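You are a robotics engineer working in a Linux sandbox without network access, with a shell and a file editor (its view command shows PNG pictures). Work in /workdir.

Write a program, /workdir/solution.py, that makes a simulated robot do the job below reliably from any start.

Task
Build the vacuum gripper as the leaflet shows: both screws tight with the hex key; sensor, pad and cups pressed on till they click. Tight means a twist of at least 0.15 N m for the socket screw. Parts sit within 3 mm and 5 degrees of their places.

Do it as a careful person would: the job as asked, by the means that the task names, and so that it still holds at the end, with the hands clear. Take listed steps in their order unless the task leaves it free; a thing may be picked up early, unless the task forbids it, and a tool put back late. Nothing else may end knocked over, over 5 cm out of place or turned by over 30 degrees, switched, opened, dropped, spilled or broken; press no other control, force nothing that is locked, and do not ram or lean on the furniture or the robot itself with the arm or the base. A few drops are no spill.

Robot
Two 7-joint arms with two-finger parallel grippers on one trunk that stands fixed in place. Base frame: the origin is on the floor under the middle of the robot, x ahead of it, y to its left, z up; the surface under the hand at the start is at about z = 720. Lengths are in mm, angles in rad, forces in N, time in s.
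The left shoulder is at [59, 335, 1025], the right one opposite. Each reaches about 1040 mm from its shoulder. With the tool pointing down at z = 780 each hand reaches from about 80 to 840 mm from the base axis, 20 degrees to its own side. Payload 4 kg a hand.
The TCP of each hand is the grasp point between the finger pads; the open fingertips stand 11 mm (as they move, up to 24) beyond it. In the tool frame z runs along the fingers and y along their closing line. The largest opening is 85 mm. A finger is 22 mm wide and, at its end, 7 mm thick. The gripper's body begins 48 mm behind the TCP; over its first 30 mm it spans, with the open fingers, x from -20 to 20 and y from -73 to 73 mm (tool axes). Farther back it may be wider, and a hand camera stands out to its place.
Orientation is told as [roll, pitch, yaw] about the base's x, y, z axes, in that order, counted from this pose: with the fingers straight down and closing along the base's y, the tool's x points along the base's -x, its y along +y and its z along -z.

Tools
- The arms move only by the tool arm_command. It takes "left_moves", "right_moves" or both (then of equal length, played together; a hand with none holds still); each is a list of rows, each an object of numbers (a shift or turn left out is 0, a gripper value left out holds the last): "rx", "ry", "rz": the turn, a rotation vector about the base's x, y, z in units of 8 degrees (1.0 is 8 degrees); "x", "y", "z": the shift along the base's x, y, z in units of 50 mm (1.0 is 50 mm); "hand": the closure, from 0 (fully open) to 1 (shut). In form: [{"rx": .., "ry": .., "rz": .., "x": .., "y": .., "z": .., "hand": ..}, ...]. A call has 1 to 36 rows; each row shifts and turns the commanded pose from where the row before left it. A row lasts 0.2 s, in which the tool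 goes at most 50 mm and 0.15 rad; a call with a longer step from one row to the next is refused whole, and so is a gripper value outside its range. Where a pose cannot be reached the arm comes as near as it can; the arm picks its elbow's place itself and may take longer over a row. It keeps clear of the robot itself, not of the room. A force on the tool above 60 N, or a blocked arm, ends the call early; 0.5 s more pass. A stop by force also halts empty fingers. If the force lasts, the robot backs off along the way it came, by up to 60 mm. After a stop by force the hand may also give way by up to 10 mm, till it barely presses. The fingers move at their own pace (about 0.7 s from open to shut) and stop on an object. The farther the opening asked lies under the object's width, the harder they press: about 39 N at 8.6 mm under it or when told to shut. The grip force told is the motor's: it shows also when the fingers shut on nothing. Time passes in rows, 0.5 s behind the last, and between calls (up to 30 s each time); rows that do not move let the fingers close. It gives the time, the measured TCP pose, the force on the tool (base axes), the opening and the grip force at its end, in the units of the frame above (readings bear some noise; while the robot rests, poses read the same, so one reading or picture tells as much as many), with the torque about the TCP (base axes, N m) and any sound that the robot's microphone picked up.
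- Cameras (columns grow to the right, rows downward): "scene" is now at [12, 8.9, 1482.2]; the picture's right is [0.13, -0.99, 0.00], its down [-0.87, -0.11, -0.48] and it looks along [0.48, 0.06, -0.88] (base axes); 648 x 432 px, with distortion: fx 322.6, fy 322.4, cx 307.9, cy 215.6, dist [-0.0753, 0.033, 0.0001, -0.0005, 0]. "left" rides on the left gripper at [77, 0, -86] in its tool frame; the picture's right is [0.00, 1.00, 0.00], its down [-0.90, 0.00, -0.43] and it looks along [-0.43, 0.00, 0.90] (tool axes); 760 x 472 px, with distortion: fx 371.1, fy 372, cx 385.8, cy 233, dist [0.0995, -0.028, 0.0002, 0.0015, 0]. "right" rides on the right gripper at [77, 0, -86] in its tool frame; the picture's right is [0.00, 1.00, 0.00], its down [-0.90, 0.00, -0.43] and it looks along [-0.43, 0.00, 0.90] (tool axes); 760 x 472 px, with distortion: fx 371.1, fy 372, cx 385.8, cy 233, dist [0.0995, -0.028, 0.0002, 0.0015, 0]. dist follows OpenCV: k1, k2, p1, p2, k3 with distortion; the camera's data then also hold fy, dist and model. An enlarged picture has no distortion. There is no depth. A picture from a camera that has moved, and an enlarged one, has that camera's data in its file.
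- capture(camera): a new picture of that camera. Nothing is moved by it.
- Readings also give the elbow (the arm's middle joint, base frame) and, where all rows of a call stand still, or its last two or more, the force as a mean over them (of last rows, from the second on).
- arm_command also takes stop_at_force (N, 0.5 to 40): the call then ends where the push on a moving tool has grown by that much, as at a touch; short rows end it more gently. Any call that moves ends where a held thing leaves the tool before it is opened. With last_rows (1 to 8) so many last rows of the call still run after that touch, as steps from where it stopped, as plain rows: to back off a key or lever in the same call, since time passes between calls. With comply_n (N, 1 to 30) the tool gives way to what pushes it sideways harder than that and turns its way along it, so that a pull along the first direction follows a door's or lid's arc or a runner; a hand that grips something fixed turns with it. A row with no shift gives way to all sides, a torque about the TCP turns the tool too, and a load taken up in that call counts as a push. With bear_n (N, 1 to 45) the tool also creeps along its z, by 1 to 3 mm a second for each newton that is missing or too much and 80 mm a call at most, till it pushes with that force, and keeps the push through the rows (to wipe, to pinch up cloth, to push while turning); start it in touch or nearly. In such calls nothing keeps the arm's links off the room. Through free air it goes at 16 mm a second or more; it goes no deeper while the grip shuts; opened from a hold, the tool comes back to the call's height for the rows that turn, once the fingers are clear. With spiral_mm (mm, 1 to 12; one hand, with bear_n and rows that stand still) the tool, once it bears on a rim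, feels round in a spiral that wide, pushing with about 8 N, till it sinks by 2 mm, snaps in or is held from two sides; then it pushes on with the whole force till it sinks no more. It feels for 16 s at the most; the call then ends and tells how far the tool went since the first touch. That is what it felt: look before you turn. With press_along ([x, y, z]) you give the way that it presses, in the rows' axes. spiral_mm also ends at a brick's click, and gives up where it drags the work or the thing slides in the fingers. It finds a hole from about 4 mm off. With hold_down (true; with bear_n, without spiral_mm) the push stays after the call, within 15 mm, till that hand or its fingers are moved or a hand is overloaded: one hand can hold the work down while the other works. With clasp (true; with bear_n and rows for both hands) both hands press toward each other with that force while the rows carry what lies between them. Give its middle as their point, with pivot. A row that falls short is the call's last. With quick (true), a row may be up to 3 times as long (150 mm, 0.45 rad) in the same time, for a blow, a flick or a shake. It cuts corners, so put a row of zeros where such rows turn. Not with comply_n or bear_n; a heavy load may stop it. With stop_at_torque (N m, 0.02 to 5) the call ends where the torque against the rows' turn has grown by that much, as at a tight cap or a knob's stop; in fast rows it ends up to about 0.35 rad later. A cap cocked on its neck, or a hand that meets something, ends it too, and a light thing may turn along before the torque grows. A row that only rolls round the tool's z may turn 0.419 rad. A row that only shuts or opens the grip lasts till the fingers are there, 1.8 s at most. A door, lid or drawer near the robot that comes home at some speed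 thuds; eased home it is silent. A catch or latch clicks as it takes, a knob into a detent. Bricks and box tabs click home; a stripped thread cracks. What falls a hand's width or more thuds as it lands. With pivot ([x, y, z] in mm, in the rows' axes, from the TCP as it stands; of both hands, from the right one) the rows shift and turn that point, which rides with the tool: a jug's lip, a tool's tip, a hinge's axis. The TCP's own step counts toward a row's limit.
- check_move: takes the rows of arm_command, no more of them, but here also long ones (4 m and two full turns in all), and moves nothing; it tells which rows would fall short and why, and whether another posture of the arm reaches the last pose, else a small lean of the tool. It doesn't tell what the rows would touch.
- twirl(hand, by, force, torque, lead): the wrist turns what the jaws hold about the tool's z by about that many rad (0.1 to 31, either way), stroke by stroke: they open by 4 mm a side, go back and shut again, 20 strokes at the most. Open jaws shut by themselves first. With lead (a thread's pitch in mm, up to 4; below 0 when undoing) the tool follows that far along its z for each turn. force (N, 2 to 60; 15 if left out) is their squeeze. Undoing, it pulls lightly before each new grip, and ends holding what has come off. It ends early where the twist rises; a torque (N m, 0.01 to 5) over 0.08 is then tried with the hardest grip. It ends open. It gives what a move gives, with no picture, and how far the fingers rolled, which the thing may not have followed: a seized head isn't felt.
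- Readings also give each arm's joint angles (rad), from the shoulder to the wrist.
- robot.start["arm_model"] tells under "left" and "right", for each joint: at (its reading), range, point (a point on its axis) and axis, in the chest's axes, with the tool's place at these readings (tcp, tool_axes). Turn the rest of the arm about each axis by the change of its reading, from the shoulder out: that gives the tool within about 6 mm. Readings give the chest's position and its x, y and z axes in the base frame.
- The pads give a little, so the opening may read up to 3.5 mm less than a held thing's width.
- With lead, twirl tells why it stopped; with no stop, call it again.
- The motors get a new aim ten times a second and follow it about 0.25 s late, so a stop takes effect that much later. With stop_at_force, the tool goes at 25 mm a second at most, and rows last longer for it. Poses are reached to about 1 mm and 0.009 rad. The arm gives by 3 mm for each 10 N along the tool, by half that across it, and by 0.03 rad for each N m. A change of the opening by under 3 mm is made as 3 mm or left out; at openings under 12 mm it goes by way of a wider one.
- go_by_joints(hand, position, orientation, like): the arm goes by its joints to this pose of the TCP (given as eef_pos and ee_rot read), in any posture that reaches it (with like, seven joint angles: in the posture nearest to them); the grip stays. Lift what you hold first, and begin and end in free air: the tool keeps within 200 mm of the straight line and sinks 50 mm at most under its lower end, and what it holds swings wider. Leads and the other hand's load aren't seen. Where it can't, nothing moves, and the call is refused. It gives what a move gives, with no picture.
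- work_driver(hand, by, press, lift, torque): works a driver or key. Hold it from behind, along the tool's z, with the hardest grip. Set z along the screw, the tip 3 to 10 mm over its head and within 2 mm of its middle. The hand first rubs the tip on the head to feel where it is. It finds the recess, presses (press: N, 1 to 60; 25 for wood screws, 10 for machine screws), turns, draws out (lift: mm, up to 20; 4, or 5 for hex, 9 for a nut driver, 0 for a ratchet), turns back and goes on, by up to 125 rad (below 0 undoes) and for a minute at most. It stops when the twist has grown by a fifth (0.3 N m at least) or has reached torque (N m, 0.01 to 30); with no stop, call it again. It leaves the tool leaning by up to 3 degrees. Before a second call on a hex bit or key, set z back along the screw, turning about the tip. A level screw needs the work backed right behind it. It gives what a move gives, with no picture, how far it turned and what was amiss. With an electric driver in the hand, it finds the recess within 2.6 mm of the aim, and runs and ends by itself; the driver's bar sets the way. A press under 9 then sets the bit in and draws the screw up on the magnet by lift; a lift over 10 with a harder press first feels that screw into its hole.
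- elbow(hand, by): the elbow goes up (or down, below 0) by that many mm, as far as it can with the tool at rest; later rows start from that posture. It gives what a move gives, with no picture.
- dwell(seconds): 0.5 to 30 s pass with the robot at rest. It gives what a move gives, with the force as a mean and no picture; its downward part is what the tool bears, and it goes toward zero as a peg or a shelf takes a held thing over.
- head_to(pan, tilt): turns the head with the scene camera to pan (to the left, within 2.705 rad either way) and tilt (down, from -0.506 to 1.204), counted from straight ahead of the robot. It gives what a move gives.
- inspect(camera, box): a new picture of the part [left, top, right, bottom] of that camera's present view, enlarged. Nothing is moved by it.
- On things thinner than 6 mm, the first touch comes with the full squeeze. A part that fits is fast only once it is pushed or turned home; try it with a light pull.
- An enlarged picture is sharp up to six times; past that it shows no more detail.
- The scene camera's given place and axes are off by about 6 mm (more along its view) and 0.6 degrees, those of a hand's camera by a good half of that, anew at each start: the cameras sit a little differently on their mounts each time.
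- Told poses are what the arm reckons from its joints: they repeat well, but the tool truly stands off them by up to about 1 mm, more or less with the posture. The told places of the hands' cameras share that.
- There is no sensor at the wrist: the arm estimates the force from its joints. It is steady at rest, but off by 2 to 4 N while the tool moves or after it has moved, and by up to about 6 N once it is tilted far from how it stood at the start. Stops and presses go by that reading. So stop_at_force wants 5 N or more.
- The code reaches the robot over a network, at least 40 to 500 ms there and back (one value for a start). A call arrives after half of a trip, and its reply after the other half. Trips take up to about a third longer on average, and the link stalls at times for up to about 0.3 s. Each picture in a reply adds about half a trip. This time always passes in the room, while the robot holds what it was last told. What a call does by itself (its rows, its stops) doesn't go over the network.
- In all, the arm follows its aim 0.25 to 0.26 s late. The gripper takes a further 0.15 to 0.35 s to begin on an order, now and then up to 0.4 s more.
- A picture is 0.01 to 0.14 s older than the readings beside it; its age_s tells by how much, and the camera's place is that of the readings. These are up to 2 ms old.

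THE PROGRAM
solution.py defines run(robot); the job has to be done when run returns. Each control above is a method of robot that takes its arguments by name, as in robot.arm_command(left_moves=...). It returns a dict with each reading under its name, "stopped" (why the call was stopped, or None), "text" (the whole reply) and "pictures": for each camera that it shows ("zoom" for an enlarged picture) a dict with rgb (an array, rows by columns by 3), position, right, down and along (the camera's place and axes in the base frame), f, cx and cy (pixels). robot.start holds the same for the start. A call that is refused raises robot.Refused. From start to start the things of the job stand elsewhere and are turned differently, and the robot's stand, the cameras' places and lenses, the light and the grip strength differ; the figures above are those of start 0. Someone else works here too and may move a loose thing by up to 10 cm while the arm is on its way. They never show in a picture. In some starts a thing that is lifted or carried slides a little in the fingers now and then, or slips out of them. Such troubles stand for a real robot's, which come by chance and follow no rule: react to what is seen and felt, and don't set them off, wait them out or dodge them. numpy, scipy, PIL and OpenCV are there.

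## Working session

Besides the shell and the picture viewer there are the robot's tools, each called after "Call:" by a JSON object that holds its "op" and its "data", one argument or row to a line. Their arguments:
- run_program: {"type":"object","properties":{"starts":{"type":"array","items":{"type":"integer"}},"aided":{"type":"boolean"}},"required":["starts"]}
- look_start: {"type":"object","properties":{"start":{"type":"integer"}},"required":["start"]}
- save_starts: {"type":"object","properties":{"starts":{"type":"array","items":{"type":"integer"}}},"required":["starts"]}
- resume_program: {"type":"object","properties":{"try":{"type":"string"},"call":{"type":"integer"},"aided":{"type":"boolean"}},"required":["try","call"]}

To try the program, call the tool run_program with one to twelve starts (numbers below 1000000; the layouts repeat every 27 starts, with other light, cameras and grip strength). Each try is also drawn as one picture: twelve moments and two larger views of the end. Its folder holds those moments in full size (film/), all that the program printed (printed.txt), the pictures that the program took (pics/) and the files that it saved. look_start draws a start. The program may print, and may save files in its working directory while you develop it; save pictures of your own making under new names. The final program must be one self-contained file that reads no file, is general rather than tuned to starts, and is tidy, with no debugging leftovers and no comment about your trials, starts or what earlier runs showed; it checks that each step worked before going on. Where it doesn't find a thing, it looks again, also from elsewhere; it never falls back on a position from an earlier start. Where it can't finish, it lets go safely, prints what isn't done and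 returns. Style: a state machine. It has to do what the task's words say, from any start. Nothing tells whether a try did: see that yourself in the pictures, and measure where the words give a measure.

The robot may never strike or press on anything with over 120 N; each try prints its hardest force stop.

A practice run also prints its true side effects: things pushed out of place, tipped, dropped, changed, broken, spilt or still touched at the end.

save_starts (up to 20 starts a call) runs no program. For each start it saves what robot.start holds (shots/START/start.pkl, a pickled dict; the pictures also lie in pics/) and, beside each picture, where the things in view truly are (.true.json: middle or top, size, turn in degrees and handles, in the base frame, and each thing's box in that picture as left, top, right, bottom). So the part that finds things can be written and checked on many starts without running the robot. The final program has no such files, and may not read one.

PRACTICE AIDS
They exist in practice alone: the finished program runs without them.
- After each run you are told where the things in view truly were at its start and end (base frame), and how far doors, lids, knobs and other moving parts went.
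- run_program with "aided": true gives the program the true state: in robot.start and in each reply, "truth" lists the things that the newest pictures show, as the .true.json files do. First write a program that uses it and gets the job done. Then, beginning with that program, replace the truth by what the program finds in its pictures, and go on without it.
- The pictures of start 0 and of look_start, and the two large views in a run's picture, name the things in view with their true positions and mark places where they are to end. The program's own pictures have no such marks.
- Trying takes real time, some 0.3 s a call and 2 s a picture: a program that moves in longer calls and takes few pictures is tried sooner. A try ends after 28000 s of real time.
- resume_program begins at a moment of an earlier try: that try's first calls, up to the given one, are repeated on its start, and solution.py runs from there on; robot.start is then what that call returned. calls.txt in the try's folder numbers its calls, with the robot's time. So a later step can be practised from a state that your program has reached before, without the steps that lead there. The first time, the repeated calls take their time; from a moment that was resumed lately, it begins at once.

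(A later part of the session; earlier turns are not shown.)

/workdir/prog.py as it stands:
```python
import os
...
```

```bash
cd /workdir && cat src/k_hand.py
```

```text
# ---------------------------------------------------------------------------------------------
# A hand's skills
# ---------------------------------------------------------------------------------------------

CLUTTER = box(0, 0, 0, 28, 900, 900)
CALIBRATION_VIEWS = ((0, 0.45, 230, 0.4), (1.6, 0.35, 200, 0), (2.4, 0.3, 260, 0),
                     (0, 0.3, 230, -0.4), (-1.6, 0.35, 200, 0), (-2.4, 0.3, 260, 0))
GLARE = 0.75
PRESS_LIMIT = 52.0
TIGHT_TORQUE = 0.4


class Hand:
    """An arm with its camera.

    held is the thing in the fingers, grip its pose in the tool frame, hold the faces that it is held by.
    stand and plate are the poses of the stand and the mounted plate as this hand measures them.
    """

    def __init__(self, robot, name):
        self.arm = Arm(robot, name)
        self.camera = Camera(self.arm)
        self.bench = self.other = self.stand = self.plate = None
        self.held = self.grip = self.hold = None
        self.parked = False

    # Moving about

    def park(self):
        if not self.parked:
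            self.move(self.arm.parking, STROKE)
            self.parked = True

    def travel(self, goal, width=None):
        """Goes to the goal round all that is known to be in the way, once the other hand is parked."""
        self.other.park()
        self.parked = False
        self.move(goal, width)

    def move(self, goal, width):
        arm, start = self.arm, self.arm.pose
        route = [goal]
        if self.bench:
            obstacles = self.surroundings()
            ends = [(pose.p, self.gap(obstacles, pose, width or arm.opening)) for pose in (start, goal)]
            routes = [[goal]] + [[arm.within_reach(Pose((end.p[0] - back, end.p[1], max(end.p[2], TABLE + height)), end.R))
                                  for end in (start, goal)] + [goal]
                                 for back in (0, 70) for height in (90, 120, 160, 200, 250)]
            least = np.inf
            for candidate in routes:
                risk = self.risk(candidate, obstacles, ends, width or arm.opening, least)
                least, route = min((least, route), (risk, candidate), key=lambda r: r[0])
                if least <= 0:
                    break
            if least > 18:
                raise Trouble("there is no free way")
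        arm.go([(pose, 35 if self.held else 45) for pose in route], width)
        arm.raise_elbow()

    def surroundings(self):
        bench = self.bench
        return Obstacles(bench.hurdles(self.held) + bench.fixed([CLUTTER]) + [self.arm.parked_other()])

    def gap(self, obstacles, tool, width, most=25.0):
        gap = clearance(obstacles, tool, width, most)
        return min(gap, obstacles.gap((tool @ self.grip)(self.held.kind.shape.skin), most)) if self.held else gap

    def risk(self, route, obstacles, ends, width, enough):
        """How much nearer than wanted the route comes to an obstacle; near its ends it may come as near as they are."""
        risk = -1.0
        for a, b in zip([self.arm.pose] + route, route):
            for pose in self.arm.between(a, b, 20):
                wanted = min(24, *(gap - 2 + 0.2 * np.linalg.norm(pose.p - end) for end, gap in ends))
                risk = max(risk, wanted - self.gap(obstacles, pose, width))
                if risk >= enough:
                    return risk
        return risk

    def back_off(self, distance=STANDOFF):
        pose = self.arm.pose
        self.arm.go([(pose + -distance * pose.axis, 15)])

    # Looking

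    def calibrate(self, stand):
        """Finds the camera's error, the table's colour and the stand's pose; tells how well they fit."""
        arm, camera, aim = self.arm, self.camera, stand(UP * 40)
        views = []
        for twist, lean, distance, aside in CALIBRATION_VIEWS:
            R = arm.leaning(aim, lean, twist)
            pose = arm.within_reach(Pose(aim - R @ camera.mount(distance * unit([aside, -0.12, 1])), R), 725)
            self.travel(pose + UP * max(0, TABLE + 140 - pose.p[2]), STROKE)
            views.append(camera.shoot(aim, 150))
        camera.table = table_colour(views)
        self.stand, camera.error, share = calibrate(views, stand)
        self.plate = self.stand + UP * PLATE_LEVEL
        return share

    def observe(self, point, field, slant=0.5, distance=230, earlier=(), but=(), shrink=1):
        """Goes where the point can be seen, from another side than in the earlier views, and takes a picture."""
        sights = [s for s in sight_lines(slant) if all(angle(s, point - v.pose.p) > 1.2 * slant for v in earlier)]
        screens, obstacles = Obstacles(self.bench.screens(*but)), self.surroundings()
        options = [(cost + 8 * screens.hide(point + 8 * RING[::6], point - farther * distance * sight).mean() + 3.5 * farther, pose)
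                   for farther in (1, 1.2, 1.45)
                   for sight, (cost, pose) in zip(sights, self.camera.vantages(point, sights, farther * distance))]
        for cost, pose in sorted(options, key=lambda option: option[0]):
            if cost < 50 and self.gap(obstacles, pose, STROKE) > 24:
                self.travel(pose)
                return self.camera.shoot(point, field, shrink)
        raise Trouble("there is no place to look from")

    def locate(self, kind, place, *but):
        """The pose of a thing of this kind near the place, from two or three sides; None if there is none."""
        views = []
        for count in (1, 2, 3):
            views.append(self.observe(place, kind.field, earlier=views[-1:], but=but, shrink=kind.shrink))
            if count > 1:
                pose, value = recognise(kind, views, place, self.bench, *but)
                if value > kind.proof + 0.15 or value < kind.proof - 0.15:
                    break
        return pose if value > kind.proof else None

    def refit(self, thing, pose, slack, frame=np.eye(3), views=None):
        """The thing's pose near the given one, from where the camera is or from these views, and its merit."""
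        kind, place = thing.kind, pose(thing.kind.shape.middle)
        views = views or [self.camera.shoot(place, kind.field - 15, kind.shrink)]
        shots = kind.shots(views, place, self.bench.screens(thing))
        pose = fit(kind.shape, pose, shots, [3.0] + SPANS, slack, frame)[0]
        return pose, merit(kind, pose, shots, GLARE if kind.colour is black else 0.0)

    def measure_grip(self):
        """Looks how the held thing lies in the fingers; tells how far it has slid."""
        arm, thing, kind, shape = self.arm, self.held, self.held.kind, self.held.kind.shape
        if not self.still_holds():
            raise Slipped(f"the {kind.name} is no longer in the fingers")
        tool = arm.pose
        before = tool @ self.grip
        middle = before(shape.middle)
        view = self.camera.shoot(middle, kind.field - 15, kind.shrink)
        sight = unit(middle - view.pose.p)
        frame = np.array([np.cross(tool.R[:, 1], sight), tool.R[:, 1], sight]).T
        spin = 0.03 if shape is PLATE else 0.005
        pose, value = self.refit(thing, before, [1.5, 0.3, 0.2, 0.01, 0.03, spin], frame, [view])
        if value < kind.proof + 0.1 or np.linalg.norm(pose(shape.middle) - middle) > 1.5:
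            lies = [turn(a * tool.R[:, 1]) @ before.R for a in np.arange(-0.8, 0.81, 0.1)]
            found = guesses(shape, kind.shots([view], middle, []), middle, lies, 8, 8)[:4]
            for guess in [pose] + [onto_fingers(guess, before, tool, view, shape) for _, guess in found]:
                other, better = self.refit(thing, guess, [1.5, 0.3, 1.5, 0.01, 0.06, spin], frame, [view])
                pose, value = max((pose, value), (other, better - 0.06), key=lambda f: f[1])
        thing.pose = pose if value > kind.proof - 0.15 else before
        self.grip = tool.inverse() @ thing.pose
        return np.linalg.norm(thing.pose(shape.skin) - before(shape.skin), axis=1).max()

    def measure_key(self):
        """Holds the key over the bare table, where its dark tip stands out, and looks how it leans in the fingers."""
        arm, key = self.arm, self.held
        tip = self.bench.bare_spot(key, arm.side) + 45 * UP
        R = arm.leaning(tip)
        self.travel(Pose(tip - R @ self.grip.p, R))
        if not self.still_holds():
            raise Slipped("the key is no longer in the fingers")
        before = arm.pose @ self.grip
        shots = TIP.shots([self.camera.shoot(before.p, 50, TIP.shrink)], before.p, [])
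        guess = guesses(KEY_TIP, shots, before(KEY_TIP.middle), [before.R], 10, 0)[0][1]
        found = fit(KEY_TIP, guess, shots, SPANS, [3, 3, 0, 0, 0, 0])[0]
        if merit(TIP, found, shots) < TIP.proof:
            self.measure_grip()
            return
        lean = turn(swing(before.axis, before(HANDLE.pose.p) - found.p))
        self.grip = arm.pose.inverse() @ Pose(found.p, lean @ before.R)

    def measure_work(self):
        """Measures the mounted plate, or the stand while there is none, from where the camera is."""
        plate = next((thing for thing in self.bench.of_kind(KINDS["plate"]) if thing.seat), None)
        view = self.camera.shoot(self.plate(UP * 15), 170)
        if plate:
            pose, value = self.refit(plate, self.plate, [1.5, 1.5, 1, 0.003, 0.003, 0.02], views=[view])
            if value > 0.25:
                self.plate = plate.pose = pose
        else:
            screens = [s for thing in self.bench.things for s in thing.solids]
            shot = Shot(view, self.stand.p, STAND.radius, screens=screens)
            pose, share, count = fit(STAND, self.stand, [shot], SPANS[1:], [0.7, 0.7, 0.5, 0, 0, 0.005])
            self.plate = (pose if share * count > 25 else self.stand) + UP * PLATE_LEVEL

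    # Taking up and putting down

    def still_holds(self):
        """Whether the held thing is between the fingers. A rigid one keeps them apart; a soft one has to be seen."""
        arm, kind = self.arm, self.held.kind
        arm.rest()
        if arm.opening > self.hold.width - self.hold.squeeze + 1.5:
            return True
        if kind.shape is not CUP:
            return False
        pose = arm.pose @ self.grip
        view = self.camera.shoot(pose(CUP.middle), kind.field, kind.shrink)
        return (kind.shots([view], pose.p, [])[0].tinted(CUP, pose) or 0) > 0.4

    def pick(self, thing, visit):
        """Grips the thing as planned, after a last look at it, and lifts it clear."""
        arm, hold = self.arm, visit.hold
        self.travel(visit.tool + -STANDOFF * visit.tool.axis, min(hold.width + PLAY, STROKE))
        tilts = 0.02 * (min(thing.pose.tilt, np.pi - thing.pose.tilt) > 0.01)
        pose, value = self.refit(thing, visit.pose, [2, 2, 0.5, tilts, tilts, 0.06])
        thing.sure = False
        if value < thing.kind.proof - 0.1 or np.linalg.norm(pose.p - visit.pose.p) > 4:
            raise Trouble(f"the {thing.kind.name} is not where it was")
        tool = pose @ visit.pose.inverse() @ visit.tool
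        if arm.feel(tool, step=5) > 2.5:
            self.back_off()
            raise Trouble(f"something is in the way of the fingers at the {thing.kind.name}")
        arm.settle(tool, 0.7)
        missed = tool.local(arm.pose.p) * [1, 0, 1]
        self.hold = hold
        arm.set_width(hold.width - hold.squeeze)
        arm.rest()
        if not -4.6 < arm.opening - hold.width < 3 or (arm.read("grip_force") < 2 and thing.kind.shape is not CUP):
            arm.set_width(hold.width + PLAY)
            self.back_off()
            raise Trouble(f"the fingers did not get the {thing.kind.name}")
        self.held, self.grip, thing.seat = thing, tool.inverse() @ pose + -missed, None
        arm.go([(tool + shift, 12) for shift in visit.way])

    def hover(self, goals, height):
        """Brings the held thing over the best of the goals, as it really lies in the fingers; gives the visit."""
        for _ in range(3):
            grips = [(self.grip.inverse(), 0.0, self.hold)]
            visits = (best_visit(self.bench, self.arm, self.held, grips, goals, daring) for daring in (0, 1.5))
            visit = next((visit for visit in visits if visit), None)
            if not visit:
                break
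            self.travel(visit.tool + UP * height)
            if self.held.kind.shape is KEY or self.measure_grip() < 3:
                return visit
        raise Trouble(f"the {self.held.kind.name} cannot be put there as it lies in the fingers")

    def let_go(self):
        thing, arm = self.held, self.arm
        thing.pose, thing.sure = arm.pose @ self.grip, False
        arm.set_width(self.hold.width + PLAY)
        self.held = None
        self.back_off()

    def lay_down(self, poses):
        """Lays the held thing on the table, in the best of these poses."""
        visit = self.hover([(pose, 0.0) for pose in poses], 35)
        self.arm.feel(visit.pose @ self.grip.inverse(), step=5)
        self.let_go()

    def insert(self, seat):
        """Puts the held thing on its pins or in its hole, and lets go."""
        arm, middle, on_work = self.arm, seat.kind.shape.middle, seat is not KEY_SEAT
        frame = self.plate if on_work else self.stand + UP * PLATE_LEVEL
        visit = self.hover(seat.goals(frame), seat.entry - seat.drops[0] + 22)
        depth = seat.entry - (visit.pose(middle) - seat.pose(frame)(middle))[2]
        goal, enough = visit.pose, max(depth - 5, 2.5)
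        for attempt in range(3):
            if attempt and on_work:
                self.measure_grip()
            if on_work:
                self.measure_work()
                goal = self.plate @ frame.inverse() @ visit.pose
            tool = goal @ self.grip.inverse()
            above = tool + UP * (depth + 3)
            if arm.feel(above, step=5) < 2:
                arm.settle(above, 0.35)
                if arm.feel(tool, step=3 if depth < 15 else 5) > enough:
                    self.wriggle()
                if arm.pose.p[2] - tool.p[2] <= enough:
                    self.let_go()
                    return
            arm.go([(Pose((*arm.pose.p[:2], above.p[2] + 19), arm.pose.R), 10)])
        raise Trouble(f"the {seat.kind.name} does not go into its place")

    def wriggle(self):
        """Feels round for the hole with a light push."""
        self.arm.play([{}] * 3, bear_n=8, spiral_mm=4, press_along=[0, 0, -1])

    # Pressing and screwing

    def pressing_pose(self, thing, seat):
        """The cost and the tool pose for laying the shut fingertips on top of the thing."""
        top = seat.pose(self.plate)(UP * (thing.kind.shape.height + 1))
        tips = np.array([(11 * a, 7 * b, fingertip(0)) for a, b in CORNERS])
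        hurdles, options = Obstacles(self.bench.hurdles(thing)), [(np.inf, None)]
        for lean, twist in itertools.product(np.arange(0, 0.45, 0.05), np.arange(-4, 5) * np.pi / 8):
            R = self.arm.leaning(top, lean, twist)
            lowest = np.average(tips, 0, np.exp(-(tips @ R[2]) / 0.4))
            pose = Pose(top - R @ lowest, R)
            if clearance(hurdles, pose, 0, 4) > 3:
                options.append((self.arm.strain(pose.p + 15 * UP, R) + (lean / 0.12) ** 2, pose))
        return min(options, key=lambda option: option[0])

    def press(self, tool):
        """Presses down with the shut fingertips, in small steps, till there is a click; tells if there was one."""
        arm = self.arm
        self.travel(tool + UP * 25, 0.0)
        arm.rest()
        arm.feel(tool + UP * 5, step=5)
        arm.settle(tool + UP * 5)
        arm.rest()
        idle, pushed, arm.sounds = arm.force, np.zeros(3), ""
        if arm.feel(tool + -4 * UP, step=2.5) > 0.8:
            for _ in range(12):
                arm.rest()
                load = arm.force - idle
                if "snap" in arm.sounds or load[2] > PRESS_LIMIT - 4:
                    break
                # Under load the arm gives way sideways too, which would jam the part: the steps make up for it.
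                step = np.array([*(0.22 * load[:2]), -min(2.2, 0.3 * (PRESS_LIMIT - load[2]))])
                pushed += step
                if arm.play([dict(zip("xyz", map(float, step / 50)))]):
                    pushed[:] = 0
                    break
        arm.play([dict(zip("xyz", map(float, shift / 50))) for shift in (-pushed, 12 * UP, 25 * UP)])
        return "snap" in arm.sounds

    def over_screw(self, tip, twist=0.0):
        """The most upright tool pose within reach that has the held key's tip at this point."""
        arm = self.arm
        for lean in np.arange(0, 0.2, 0.004):
            R = arm.leaning(tip, lean, twist)
            tool = Pose(tip - R @ self.grip.p, R)
            if np.linalg.norm(tool.p - WRIST_TO_TCP * tool.axis - arm.shoulder) < 730:
                break
        return tool

    def drive(self, head):
        """Turns the screw in with the held key; head is the top of the loose screw. Tells if it got tight."""
        arm = self.arm
        self.travel(arm.within_reach(self.over_screw(head + 6 * UP) + 35 * UP, 729))
        if arm.feel(self.over_screw(head + 6 * UP), step=5) > 3:
            self.back_off()
            raise Trouble("the key met something over the screw")
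        turned, stopped = 0.0, None
        for _ in range(10):
            sunk = min(turned * SCREW_PITCH / (2 * np.pi), SCREW_TRAVEL - 2)
            twist = wrap(lean_and_yaw(arm.pose.R)[1] - arm.azimuth(head) - np.pi)
            arm.settle(self.over_screw(head + (6 - sunk) * UP, twist))
            stopped = arm.call("work_driver", hand=arm.name, by=90, press=10, lift=5, torque=TIGHT_TORQUE)
            turned += arm.reply["turned"]
            if stopped:
                break
        down = arm.pose(self.grip.p)[2] < head[2] - SCREW_TRAVEL - 2
        self.back_off(35)
        return "twist has" in (stopped or "") and down


def onto_fingers(guess, before, tool, view, shape):
    """A guess at a held thing's pose, slid along the line of sight to where it is nearest to its last pose."""
    middle = guess(shape.middle)
    ray = unit(middle - view.pose.p)
    shift = (before(shape.middle) - middle) @ ray * ray
    shift -= (middle + shift - before(shape.middle)) @ tool.R[:, 1] * tool.R[:, 1]
    return guess + shift
```

```bash
cd /workdir && cat src/l_job.py; cat dev.py; cat rv.py; cat lg
```

```text
# ---------------------------------------------------------------------------------------------
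# The job
# ---------------------------------------------------------------------------------------------

TROUBLES_PER_STEP = 10
KEY_GRIPS = [(Pose((0, 0, KEY.height - 36 + fingertip(16)), R), 0.0, HOLDS["key"][0]) for R in HOLDS["key"][0].tools]


class Job:
    """The state machine. Each state is a method that gives the next state, or None at the end."""

    def __init__(self, robot):
        self.robot = robot
        self.left, self.right = self.hands = Hand(robot, "left"), Hand(robot, "right")
        self.left.other, self.right.other = self.right, self.left
        self.bench = None
        self.done, self.tight = {}, set()
        self.seat = self.thing = self.take = self.leave = None
        self.troubles = self.searches = 0
        self.slipped = False

    def run(self):
        state = self.find_bench
        while state:
            try:
                state = state()
            except (Trouble, self.robot.Refused) as trouble:
                print(f"{state.__name__}: {trouble}")
                self.troubles += 1
                self.slipped = isinstance(trouble, Slipped)
                if self.troubles > TROUBLES_PER_STEP + 3:
                    state = self.report
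                elif self.troubles > TROUBLES_PER_STEP:
                    state = self.finish
                else:
                    state = self.recover

    # What the states share

    @property
    def arms(self):
        return [hand.arm for hand in self.hands]

    @property
    def hand(self):
        """The hand that does the present carry."""
        return next((hand for hand in self.hands if self.take and hand.arm is self.take.arm), None)

    def hand_for(self, place):
        """The hand that is at work if the place is not far over on the other side, else the one on that side."""
        return max(self.hands, key=lambda hand: hand.arm.side * place[1] + (0 if hand.parked else 140))

    def missing(self, kind):
        return sum(seat.kind is kind for seat in SEATS + [KEY_SEAT]) - len(self.bench.of_kind(kind))

    def scan(self, points, slant):
        """Yields pictures till all these points of the table have been seen."""
        screens = Obstacles(self.bench.screens())
        while len(points):
            hands = [self.hand_for(point) for point in points]
            hand = min(hands, key=lambda hand: hand.parked)
            own = points[[other is hand for other in hands]]
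            first = own[(own[:, 1] * hand.arm.side - 0.1 * abs(own[:, 0] - hand.arm.pose.p[0])).argmax()]
            near = own[np.linalg.norm(own - first, axis=1) < 135]
            aim = near[(np.linalg.norm(near[:, None] - points, axis=2) < 135).sum(1).argmax()]
            view = hand.observe(aim, 230, slant, 300)
            seen = (view.inside(view.project(points), 25) & ~Obstacles(view.hand).hide(points, view.pose.p)
                    & ~screens.hide(points, view.pose.p))
            points = points[~seen & (np.linalg.norm(points - aim, axis=1) > 70)]
            yield view

    def search(self, kinds, around, radius, thorough=False):
        """Looks over the table round a place, and adds the missing things of these kinds that it finds."""
        bench = self.bench
        points = bench.stand([(x, y, 15) for x in range(-375, 286, 30) for y in range(-585, 586, 30)])
        points = points[np.linalg.norm((points - around)[:, :2], axis=1) < radius]
        points = points[~Obstacles(bench.sheet(10)).hide(points, bench.stand((-400, 0, 2000)))]
        kinds = [kind for kind in kinds if self.missing(kind)]
        for kind, seen in sightings(kinds, self.scan(points, 0.55 if thorough else 0.25), bench, thorough).items():
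            places = [place for value, place in seen[:self.missing(kind) + 3] if value > kind.proof - (0.3 if thorough else 0.15)]
            while places and self.missing(kind):
                likely = places[:self.missing(kind)]
                place = places.pop(int(np.argmin([self.hand_for(place).parked for place in likely])))
                pose = self.hand_for(place).locate(kind, place)
                if pose and all(np.linalg.norm(pose(kind.shape.middle) - thing.middle) > 8 for thing in bench.of_kind(kind)):
                    bench.things.append(Thing(kind, pose))

    def make_sure(self, thing):
        """Finds a thing again that may have moved, or forgets it if it is not near where it was."""
        pose = self.hand_for(thing.middle).locate(thing.kind, thing.middle, thing)
        if pose:
            thing.pose, thing.sure = pose, True
        else:
            self.bench.things.remove(thing)
            self.search([thing.kind], thing.middle, 140)

    def errand(self, things, goals):
        """Plans the next carry of one of the things, or of a thing that is in their way."""
        bench, best = self.bench, (np.inf,)
        for thing in things:
            best = min(best, (*plan(bench, self.arms, thing, goals), thing), key=lambda b: b[0])
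            if best[0] < CARRY_COST + 2.5:
                break
        if np.isinf(best[0]):
            best = self.unblock(things[0], goals)
        if np.isinf(best[0]):
            things[0].sure = False
            raise Trouble(f"no grip is found for the {things[0].kind.name}")
        _, self.take, self.leave, self.thing = best
        return self.pick

    def unblock(self, thing, goals):
        """A carry that frees the thing of a neighbour, else one that passes closer to what is in the way."""
        bench = self.bench
        near = sorted((other for other in bench.things if other is not thing and not other.seat
                       and np.linalg.norm(other.middle - thing.middle) < 70 + other.kind.shape.radius + thing.kind.shape.radius),
                      key=lambda other: np.linalg.norm(other.middle - thing.middle))
        for count in range(1, len(near) + 1):
            if np.isfinite(plan(bench, self.arms, thing, goals, near[:count])[0]):
                aside = plan(bench, self.arms, near[count - 1], [])
                if np.isfinite(aside[0]):
                    return *aside, near[count - 1]
        for daring in (1.5, 3.5):
            best = plan(bench, self.arms, thing, goals, daring=daring)
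            if np.isfinite(best[0]):
                break
        return *best, thing

    def will_be_shut_in(self, thing):
        """Whether the thing will be much harder to take up once the steps before its own are done."""
        if np.linalg.norm(thing.middle - self.bench.stand.p) > 150 or thing.kind is KEY_SEAT.kind:
            return False
        earlier = list(itertools.takewhile(lambda seat: seat.kind is not thing.kind, SEATS))
        later = Bench(self.bench.stand, self.bench.leaflet)
        later.things = [other for other in self.bench.things if all(other.kind is not seat.kind for seat in earlier)]
        now = plan(later, self.arms, thing, [])[0]
        later.things += [Thing(seat.kind, seat.pose(self.right.plate)) for seat in earlier]
        return plan(later, self.arms, thing, [])[0] > now + 2.5

    def sits_right(self, hand, views):
        """Whether the pictures show the thing in its seat."""
        kind, wanted = self.thing.kind, self.seat.pose(hand.plate)
        pose, value = hand.refit(self.thing, wanted, [0.8, 0.8, 2, 0.02, 0.02, 0.02], views=views)
        return value > kind.proof - 0.1 and np.linalg.norm(pose(kind.shape.middle) - wanted(kind.shape.middle)) < 2.8

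    # The states

    def find_bench(self):
        for hand in self.hands:
            hand.park()
        self.left.arm.rest()
        view = View(self.robot.inspect(camera="scene", box=[0, 0, *self.robot.start["pictures"]["scene"]["rgb"].shape[1::-1]])["pictures"]["zoom"])
        stand = find_stand(view)
        leaflet, share = find_leaflet(view, stand)
        if share < 0.5:
            raise Trouble("the bench is not recognised")
        self.bench = self.left.bench = self.right.bench = Bench(stand, leaflet)
        self.bench.things.append(Thing(KEY_SEAT.kind, stand @ KEY_HOME, sure=False))
        return self.calibrate

    def calibrate(self):
        for hand in (self.right, self.left):
            if hand.calibrate(self.bench.stand) < 0.55:
                raise Trouble(f"the stand is not recognised by the {hand.arm.name} camera")
            self.bench.stand = hand.stand
        return self.survey

    def survey(self):
        self.search(KINDS.values(), self.bench.stand.p, 480)
        return self.choose

    def choose(self):
        """Decides what is to be done next."""
        bench = self.bench
        unsure = [thing for thing in bench.things if not thing.sure]
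        if unsure:
            self.make_sure(unsure[0])
            return self.choose
        key_is_home = any(bench.in_rack(key.pose) for key in bench.of_kind(KEY_SEAT.kind))
        self.seat = next((seat for seat in SEATS if seat not in self.done), None) if key_is_home else KEY_SEAT
        if self.seat not in (KEY_SEAT, GASKET_SEAT, PLATE_SEAT, *SCREW_SEATS) and len(self.tight) < len(SCREW_SEATS):
            return self.fetch_key
        if not self.seat:
            return self.finish
        if self.seat is PLATE_SEAT:
            for thing in bench.things:
                if not thing.seat and thing.kind is not PLATE_SEAT.kind and self.will_be_shut_in(thing):
                    return self.errand([thing], [])
        things = [thing for thing in bench.of_kind(self.seat.kind) if not thing.seat]
        if not things:
            return self.look_again
        place = self.seat.pose(self.right.plate).p
        things.sort(key=lambda thing: np.linalg.norm(thing.middle - place))
        return self.errand(things, self.seat.goals(self.right.plate))

    def look_again(self):
        """Searches round the stand, then the whole table, from ever other sides."""
        self.searches += 1
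        if self.searches > 4:
            print(f"no {self.seat.kind.name} is found")
            return self.finish
        radius = 200 if self.searches == 1 else np.inf
        self.search([self.seat.kind], self.bench.stand.p, radius, thorough=self.searches != 2)
        return self.choose

    def pick(self):
        self.hand.pick(self.thing, self.take)
        return self.carry

    def carry(self):
        at_seat = np.linalg.norm((self.leave.pose.p - self.seat.pose(self.right.plate).p)[:2]) < 1
        if not at_seat or self.thing.kind is not self.seat.kind:
            return self.lay_down
        return self.return_key if self.seat is KEY_SEAT else self.insert

    def lay_down(self):
        self.hand.lay_down([self.leave.pose])
        return self.choose

    def insert(self):
        self.hand.arm.sounds = ""
        self.hand.insert(self.seat)
        return self.check

    def check(self):
        """Looks whether the thing has come to its seat."""
        hand, thing, seat = self.hand, self.thing, self.seat
        thing.pose = seat.pose(hand.plate)
        views = None
        for look in range(3):
            if look:
                views = [hand.observe(thing.middle, thing.kind.field, earlier=views or (), but=[thing], shrink=thing.kind.shrink)]
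            if self.sits_right(hand, views):
                thing.sure, thing.seat = True, seat
                return self.press if seat.click and "snap" not in hand.arm.sounds else self.tick_off
        raise Trouble(f"the {seat.name} does not sit right")

    def press(self):
        poses = [(*hand.pressing_pose(self.thing, self.seat), hand) for hand in self.hands]
        _, tool, hand = min(poses, key=lambda p: p[0] + 1.5 * p[2].parked)
        if not tool or not hand.press(tool):
            raise Trouble(f"the {self.seat.name} did not click")
        return self.tick_off

    def tick_off(self):
        self.done[self.seat] = self.thing
        self.troubles = self.searches = 0
        return self.choose

    def fetch_key(self):
        hand, self.thing = self.right, self.bench.of_kind(KEY_SEAT.kind)[0]
        hand.observe(hand.plate(UP * 15), 170)
        hand.measure_work()
        self.take = best_visit(self.bench, hand.arm, self.thing, KEY_GRIPS, [(self.thing.pose, 0.0)])
        if not self.take:
            self.thing.sure = False
            raise Trouble("the key cannot be reached")
        hand.pick(self.thing, self.take)
        return self.tighten

    def tighten(self):
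        hand, seat = self.right, next(seat for seat in SCREW_SEATS if seat not in self.tight)
        for _ in range(2):
            hand.measure_key()
            if np.hypot(*hand.grip.p[:2]) > 3:
                raise Trouble("the key leans in the fingers")
            if hand.drive(seat.pose(hand.plate)(UP * SCREW.height)):
                self.tight.add(seat)
                self.done[seat].pose += -SCREW_TRAVEL * UP
                self.troubles = 0
                return self.tighten if len(self.tight) < len(SCREW_SEATS) else self.return_key
        raise Trouble(f"the {seat.name} does not get tight")

    def return_key(self):
        self.hand.measure_key()
        self.hand.insert(KEY_SEAT)
        return self.choose

    def recover(self):
        """Frees the hands after a trouble."""
        if not self.bench:
            return self.find_bench
        if not (self.left.stand and self.right.stand):
            return self.calibrate
        hand = self.hand
        if hand and hand.held:
            thing = hand.held
            if not hand.still_holds():
                thing.pose, hand.held = hand.arm.pose @ hand.grip, None
                self.bench.things.remove(thing)
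                hand.back_off()
                self.search([thing.kind], thing.middle, 140)
            elif thing.kind is KEY_SEAT.kind and self.troubles % 4:
                return self.return_key
            elif self.slipped and self.troubles % 4:
                return self.carry
            else:
                hand.lay_down(resting_poses(self.bench, thing))
        if self.thing and self.thing.seat and self.thing.seat not in self.done:
            return self.press
        return self.choose

    def finish(self):
        for hand in self.hands:
            if hand.held:
                hand.lay_down(resting_poses(self.bench, hand.held))
            hand.park()
        return self.report

    def report(self):
        open_ = [seat.name for seat in SEATS if seat not in self.done]
        open_ += [f"tightening the {seat.name}" for seat in SCREW_SEATS if seat not in self.tight]
        print("Not done: " + ", ".join(open_) if open_ else "The gripper is built.")


def run(robot):
    Job(robot).run()
"""Dev harness: tracing, pictures, checkpoints."""
import os,sys,time,pickle,glob,traceback,io
import prog as P
import numpy as np, cv2
cv2.setNumThreads(1)
np.set_printoptions(precision=1,suppress=True,linewidth=200)
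NAMES={'suction cup':'cup','guide collar':'collar','cell sensor':'sensor','flange gasket':'gasket','lifting pad':'pad','socket screw':'screw','stem spring':'spring','gripper plate':'plate'}
< truncated lines 325-362 >
....size[0]; im=image(v,up)
        if pose is not None:
            for u in P.Shot(v,pose.p,shape.radius).edges(shape,pose)[1]:
                u=(u+0.5)*up-0.5; cv2.circle(im,(int(u[0]*16),int(u[1]*16)),16,(0,255,255),-1,cv2.LINE_AA,4)
        ims.append(im)
    im=np.hstack(ims); cv2.putText(im,f'{S.n} {tag} {text}',(5,28),0,0.9,(0,255,0),2)
    cv2.imwrite(f'o{S.n:04d}_{tag}.jpg',im,[1,80])
def near_truth(kind,middle):
    T=[t for t in S.truth or [] if NAMES.get(t['name'])==kind.name]
    if not T: return ''
    t=min(T,key=lambda t:np.linalg.norm(middle-t['centre'])); return f"err{middle-t['centre']} tilt{t['tilt']}"
class Robot:
    def __init__(s,robot): s._r=robot; s.start=robot.start; s.Refused=robot.Refused
    def __getattr__(s,name):
        f=getattr(s._r,name)
        def g(**k):
            S.n+=1
            r=f(**k); S.t=r.get('time_s',S.t)
            if r.get('truth'): S.truth=r['truth']
            extra=[l for l in r['text'].split('\n') if l.startswith(('heard','stopped','turned'))]
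            if name=='inspect':
                S.last=r['pictures']['zoom']
                if os.path.exists('/workdir/KEEP'):
                    p=dict(S.last); p.pop('rgb'); a=[h.arm for h in S.job.hands if h.arm.name==k['camera']]; p['tool']=[(x.pose.p,x.pose.R,x.opening) for x in a]; p['camera']=k['camera']; pickle.dump(p,open(f'p{S.n:04d}.pkl','wb'))
            elif name not in('arm_command','dwell') or extra or 'spiral_mm' in k:
                h=k.get('hand') or ('left' if 'left_moves' in k else 'right')
                log('   .',name,{a:b for a,b in k.items() if 'moves' not in a}.__repr__(),'|'.join(extra)[:230],np.array(r[h+'_eef_pos']),'F',np.array(r[h+'_wrist_force']))
                if name=='work_driver' or 'spiral_mm' in k: log('   .',[l for l in r['text'].split('\n') if not l.startswith(('left_','right_','chest','head','time'))].__repr__())
            return r
        return g
def constants():
    C={('kind',n):k for n,k in P.KINDS.items()}; C.update({('seat',i):s for i,s in enumerate(P.SEATS+[P.KEY_SEAT])})
    C.update({('hold',n,i):h for n,H in P.HOLDS.items() for i,h in enumerate(H)}); C[('robot',)]=S.rb; return C
def save(job,path):
    ids={id(v):k for k,v in constants().items() if v is not None}
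    class Pk(pickle.Pickler):
        def persistent_id(s,o): return ids.get(id(o))
    for h in job.hands: h.arm.reply={k:v for k,v in h.arm.reply.items() if k!='pictures'}
    Pk(open(path,'wb')).dump((S.n,S.t,job))
def restore(path):
    C=constants()
    class U(pickle.Unpickler):
        def persistent_load(s,i): return C[i]
    return U(open(path,'rb')).load()
def install():
    J,H,A=P.Job,P.Hand,P.Arm
    choose=J.choose
    def chk(job):
        save(job,f'ck{S.n:04d}.pkl')
        if S.stop and S.stop(job): return None
        return choose(job)
    J.choose=chk
    for n in 'find_bench calibrate survey choose look_again pick lay_down insert check press fetch_key tighten inspect recover finish search make_sure unblock'.split():
        if hasattr(J,n): trace(J,n)
    trace(J,'sits_right',False); trace(J,'will_be_shut_in',False)
    for n in 'pick hover lay_down insert wriggle press drive'.split(): trace(H,n)
    trace(J,'return_key'); trace(H,'still_holds',False,lambda r,h:f'op{h.arm.opening} gf{h.arm.read("grip_force")}')
    trace(H,'measure_key',False,lambda r,h:fmt(h.grip))
    mer=P.merit
    def me(kind,pose,shots,*a):
        r=mer(kind,pose,shots,*a)
        if kind is P.TIP: log('tip',r); overlay('tip',[shots[0].view],kind.shape,pose,f'{r:.2f}')
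        return r
    P.merit=me
    trace(H,'calibrate',False,lambda r,h,*a:fmt(h.stand)+str(h.camera.error))
    trace(H,'locate',False,lambda r,h,kind,*a:near_truth(kind,r(kind.shape.middle)) if r else '')
    trace(H,'measure_grip',False,lambda r,h:fmt(h.grip)+' '+fmt(h.held)+' op'+fmt(h.arm.opening)+' '+near_truth(h.held.kind,h.held.middle))
    trace(H,'measure_work',False,lambda r,h:fmt(h.plate))
    trace(H,'pressing_pose',False)
    trace(H,'let_go',False,lambda r,h:'')
    trace(A,'feel',False,lambda r,a,g,*x,**k:f'at{a.pose.p} F{a.force} op{a.opening}')
    trace(A,'settle',False,lambda r,a,g,*x,**k:f'off{a.pose.p-g.p}')
    trace(A,'set_width',False,lambda r,a,w:f'op{a.opening} gf{a.read("grip_force")} F{a.force}')
    trace(A,'go',False,lambda r,a,*x,**k:f'q{np.array(a.read("joint angles"))}')
    trace(P,'plan',False)
    shoot=P.Camera.shoot
    def sh(c,*a,**k):
        v=shoot(c,*a,**k); v.n=S.n; S.view=v; return v
    P.Camera.shoot=sh
    refit=H.refit
    def rf(h,thing,pose,slack,frame=np.eye(3),views=None,**k):
        r=refit(h,thing,pose,slack,frame,views,**k); m=thing.kind.shape.middle
        log('refit',thing.kind,r[1],'moved',r[0](m)-pose(m),f'turned{np.degrees(P.Rotation.from_matrix(r[0].R@pose.R.T).magnitude()):.1f}',near_truth(thing.kind,r[0](m)))
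        overlay(thing.kind.name,views or [S.view],thing.kind.shape,r[0],f'{r[1]:.2f}'); return r
    H.refit=rf
    rec=P.recognise
    def rc(kind,views,place,*a,**k):
        r=rec(kind,views,place,*a,**k)
        if not k.get('quick'):
            log('recognise',kind,views,place,'->',*r); overlay('find_'+kind.name,views,kind.shape,r[0],f'{r[1]:.2f}')
        return r
    P.recognise=rc
    trace(P,'sightings',False,lambda r,*a:''.join(f'\n{S.n} {S.t:.0f} seen {k.name}: '+' '.join(f'{v:.2f}{p[:2].round()}' for v,p in s) for k,s in r.items()))
    scan=J.scan
    def sc(*a,**k):
        ims=[]
        for v in scan(*a,**k):
            ims.append(cv2.resize(image(v),(380,236),interpolation=cv2.INTER_AREA)); yield v
        log('scan',len(ims),'views')
        ims+=[ims[0]*0]*(-len(ims)%4) if ims else []
        if ims: cv2.imwrite(f'o{S.n:04d}_scan.jpg',np.vstack([np.hstack(ims[i:i+4]) for i in range(0,len(ims),4)]),[1,85])
    J.scan=sc
    def pr(*a):
        print(f'[{S.n} {S.t:.0f}s]',*a); log('PRINT',*a)
    P.print=pr
def run(robot,stop=None,resume=None):
    S.log=open('log.txt','w'); S.rb=Robot(robot); S.stop=stop; S.truth=robot.start.get('truth'); install(); t0=time.time()
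    try:
        if robot.start['time_s']>0:
            for f in sorted(glob.glob('/workdir/runs/*/ck*.pkl'),reverse=True):
                try: n,t,job=restore(f)
                except Exception: continue
                if abs(t-robot.start['time_s'])<0.6 and all(np.linalg.norm(np.array(robot.start[h.arm.name+'_eef_pos'])-h.arm.pose.p)<3 for h in job.hands): break
            else: raise SystemExit('no checkpoint')
            S.n=n; log('resumed',f)
            for h in job.hands: h.arm.reply=robot.start
            job.find_bench=job.choose
            if resume: resume(job)
        else: job=P.Job(S.rb)
        S.job=job; job.run()
    except Exception:
        log(traceback.format_exc()); print(traceback.format_exc()[-900:])
    print(f'calls {S.n} sim {S.t:.0f} real {time.time()-t0:.0f} cpu {time.process_time():.0f} MB {__import__("resource").getrusage(0).ru_maxrss//1024}')
"""Reload pictures of a run as views."""
import glob,pickle,os,re,json,numpy as np,cv2,prog as P,dev
def job_at(run,n):
    f=[f for f in sorted(glob.glob(f'runs/{run}/ck*.pkl')) if int(f[-8:-4])<=n][-1]
    return dev.restore(f)[2]
def view(run,n,shrink=1,job=None):
    job=job or job_at(run,n); p=pickle.load(open(f'runs/{run}/p{n:04d}.pkl','rb'))
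    f=sorted(glob.glob(f'runs/{run}/pics/*zoom.png'),key=lambda f:int(os.path.basename(f).split('_')[0]))[sorted(glob.glob(f'runs/{run}/p[0-9]*.pkl')).index(f'runs/{run}/p{n:04d}.pkl')]
    p['rgb']=cv2.imread(f)[...,::-1]
    h=job.left if p['camera']=='left' else job.right; tp,tR,op=p['tool'][0]; tool=P.Pose(tp,tR)
    v=P.View(p,h.camera.error,[s.moved(tool) for s in P.hand_solids(round(op))[:8]],shrink,h.camera.table); v.n=n; v.tool=tool; v.opening=op
    return v
#!/bin/bash
# lg run from to [width]
awk -v a=$2 -v b=$3 '$1>=a && $1<=b' runs/$1/log.txt | grep -v -E " go | = |will_be_shut_in|\[\] -> \[|let_go|measure_work|   \. \[" | sed -E 's/ +/ /g' | cut -c1-${4:-170}
dev.py (trace->log.txt, o*.jpg overlays, ck*.pkl checkpoints for resume; touch KEEP to save raw pictures) + prog.py (execs src); solution.py = thin wrapper while developing
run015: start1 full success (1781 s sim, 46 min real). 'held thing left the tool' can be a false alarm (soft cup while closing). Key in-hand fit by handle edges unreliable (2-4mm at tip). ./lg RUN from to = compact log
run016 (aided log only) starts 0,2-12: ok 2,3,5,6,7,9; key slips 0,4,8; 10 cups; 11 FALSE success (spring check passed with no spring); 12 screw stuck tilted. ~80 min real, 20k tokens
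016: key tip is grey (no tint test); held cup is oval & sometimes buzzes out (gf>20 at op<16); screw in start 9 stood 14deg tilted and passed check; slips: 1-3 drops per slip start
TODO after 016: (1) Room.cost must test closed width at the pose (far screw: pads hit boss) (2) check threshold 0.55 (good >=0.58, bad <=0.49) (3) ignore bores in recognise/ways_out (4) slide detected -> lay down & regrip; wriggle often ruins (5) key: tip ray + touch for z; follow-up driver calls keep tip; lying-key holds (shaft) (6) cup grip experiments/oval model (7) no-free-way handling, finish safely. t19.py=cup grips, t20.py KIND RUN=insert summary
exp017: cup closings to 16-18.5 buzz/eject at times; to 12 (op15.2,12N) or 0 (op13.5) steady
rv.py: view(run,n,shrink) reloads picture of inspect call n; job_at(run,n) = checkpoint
```

```bash
cd /workdir && sed -n 1,50p dev.py; cat prog.py wrapper.py sub.py; ls; ls runs; df -h . | tail -1; du -sh runs
```

```text
"""Dev harness: tracing, pictures, checkpoints."""
import os,sys,time,pickle,glob,traceback,io
import prog as P
import numpy as np, cv2
cv2.setNumThreads(1)
np.set_printoptions(precision=1,suppress=True,linewidth=200)
NAMES={'suction cup':'cup','guide collar':'collar','cell sensor':'sensor','flange gasket':'gasket','lifting pad':'pad','socket screw':'screw','stem spring':'spring','gripper plate':'plate'}
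class S: n=0; t=0.; depth=0; log=None; truth=None; job=None; rb=None; stop=None
def log(*a):
    S.log.write(f'{S.n:4d} {S.t:6.1f} '+'  '*S.depth+' '.join(fmt(x) for x in a)+'\n'); S.log.flush()
def fmt(x):
    if isinstance(x,str): return x
    if isinstance(x,P.Pose):
        return f'<{x.p[0]:.1f} {x.p[1]:.1f} {x.p[2]:.1f} t{np.degrees(x.tilt):.0f}@{np.degrees(np.arctan2(x.axis[1],x.axis[0])):.0f} y{np.degrees(x.yaw):.0f}>'
    if isinstance(x,P.Thing): return x.kind.name+str(x.middle)
    if isinstance(x,(P.Kind,P.Seat,P.Arm)): return x.name
    if isinstance(x,P.Hand): return x.arm.name[0].upper()
    if isinstance(x,P.Visit): return f'({x.arm.name} at {fmt(x.pose)} tool {fmt(x.tool)} w{x.hold.width} way{len(x.way)})'
    if isinstance(x,(float,np.floating)): return f'{x:.2f}'
    if isinstance(x,np.ndarray): return str(x) if x.size<8 else f'arr{len(x)}'
    if isinstance(x,(list,tuple)): return '['+' '.join(fmt(y) for y in x)+']' if len(x)<5 else f'list{len(x)}'
    if isinstance(x,P.View): return f'v{getattr(x,"n","")}'
    if isinstance(x,(P.Job,P.Bench)): return ''
    if callable(x): return x.__name__
    return str(x)[:40]
def trace(owner,name,enter=True,after=None):
    f=getattr(owner,name)
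    def g(*a,**k):
        head=name+' '+' '.join(fmt(x) for x in a)+''.join(f' {n}={fmt(v)}' for n,v in k.items())
        if enter: log(head)
        S.depth+=1; t0=time.process_time()
        try: r=f(*a,**k)
        except BaseException as e:
            S.depth-=1; log('!!',name,type(e).__name__,str(e)); raise
        S.depth-=1
        x=after(r,*a,**k) if after else ''
        if not enter: log(head,'->',r,x or '',f'cpu{time.process_time()-t0:.1f}' if time.process_time()-t0>1 else '')
        elif r is not None or x: log('=',name,r,x or '')
        return r
    g.__name__=name; setattr(owner,name,g)
def image(view,up=1): return cv2.resize(np.clip(255*(np.maximum(view.tone[...,::-1]**2-4,0)/330)**0.7,0,255).astype(np.uint8),None,fx=up,fy=up,interpolation=cv2.INTER_CUBIC)
def overlay(tag,views,shape,pose,text=''):
    ims=[]
    for v in views[:3]:
        up=760/v.size[0]; im=image(v,up)
        if pose is not None:
            for u in P.Shot(v,pose.p,shape.radius).edges(shape,pose)[1]:
                u=(u+0.5)*up-0.5; cv2.circle(im,(int(u[0]*16),int(u[1]*16)),16,(0,255,255),-1,cv2.LINE_AA,4)
        ims.append(im)
    im=np.hstack(ims); cv2.putText(im,f'{S.n} {tag} {text}',(5,28),0,0.9,(0,255,0),2)
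import os
os.environ['OMP_NUM_THREADS']='1'; os.environ['OPENBLAS_NUM_THREADS']='1'
import glob as _g
for _f in sorted(_g.glob('/workdir/src/*.py')): exec(compile(open(_f).read(),_f,'exec'))
import sys
sys.path.insert(0,'/workdir')
import dev
def run(robot): dev.run(robot)
def sub(f,a,b):
    f='/workdir/src/'+f if '/' not in f else f
    s=open(f).read(); assert s.count(a)==1,(f,a,s.count(a)); open(f,'w').write(s.replace(a,b))
def cut(f,a,b,new):
    """replace from marker a up to (not including) marker b"""
    f='/workdir/src/'+f if '/' not in f else f
    s=open(f).read(); assert s.count(a)==1,(f,a,s.count(a)); i=s.index(a); j=s.index(b,i+1) if b else len(s)
    open(f,'w').write(s[:i]+new+s[j:])
KEEP
__pycache__
cal.pkl
cal0.pkl
dat.py
dev.py
exp_cup.py
gather.py
last.sh
layout_rough.pkl
leaf.pkl
lg
lib0.py
m1.py
m2.py
m3.py
meas.py
mkb.py
mont.py
pics
prog.py
ref.pkl
runs
rv.py
shots
solution.py
src
start0
sub.py
t1.py
t10.py
t11.py
t12.py
t13.py
t14.pkl
t14.py
t15.py
t16.py
t17.py
t18.py
t19.py
t2.py
t20.py
t21.py
t22.py
t3.py
t4.py
t5.py
t6.py
t7.py
t8.py
t9.py
things.pkl
v
wrapper.py
002_start0
003_start0
004_start0
005_start0
006_start0
007_start0
008_start0
009_start0
010_start0
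011_start0
012_start0
013_start0
013_start19
013_start2
014_start1
014_start10
014_start13
014_start15
014_start17
014_start3
014_start4
014_start5
014_start6
014_start7
014_start8
014_start9
015_start1
015_start3
016_start0
016_start10
016_start11
016_start12
016_start2
016_start3
016_start4
016_start5
016_start6
016_start7
016_start8
016_start9
017_start10
017_start3
017_start7
017_start9
/dev/vda        252G  3.8G   78G   5% /
2.3G	runs
```

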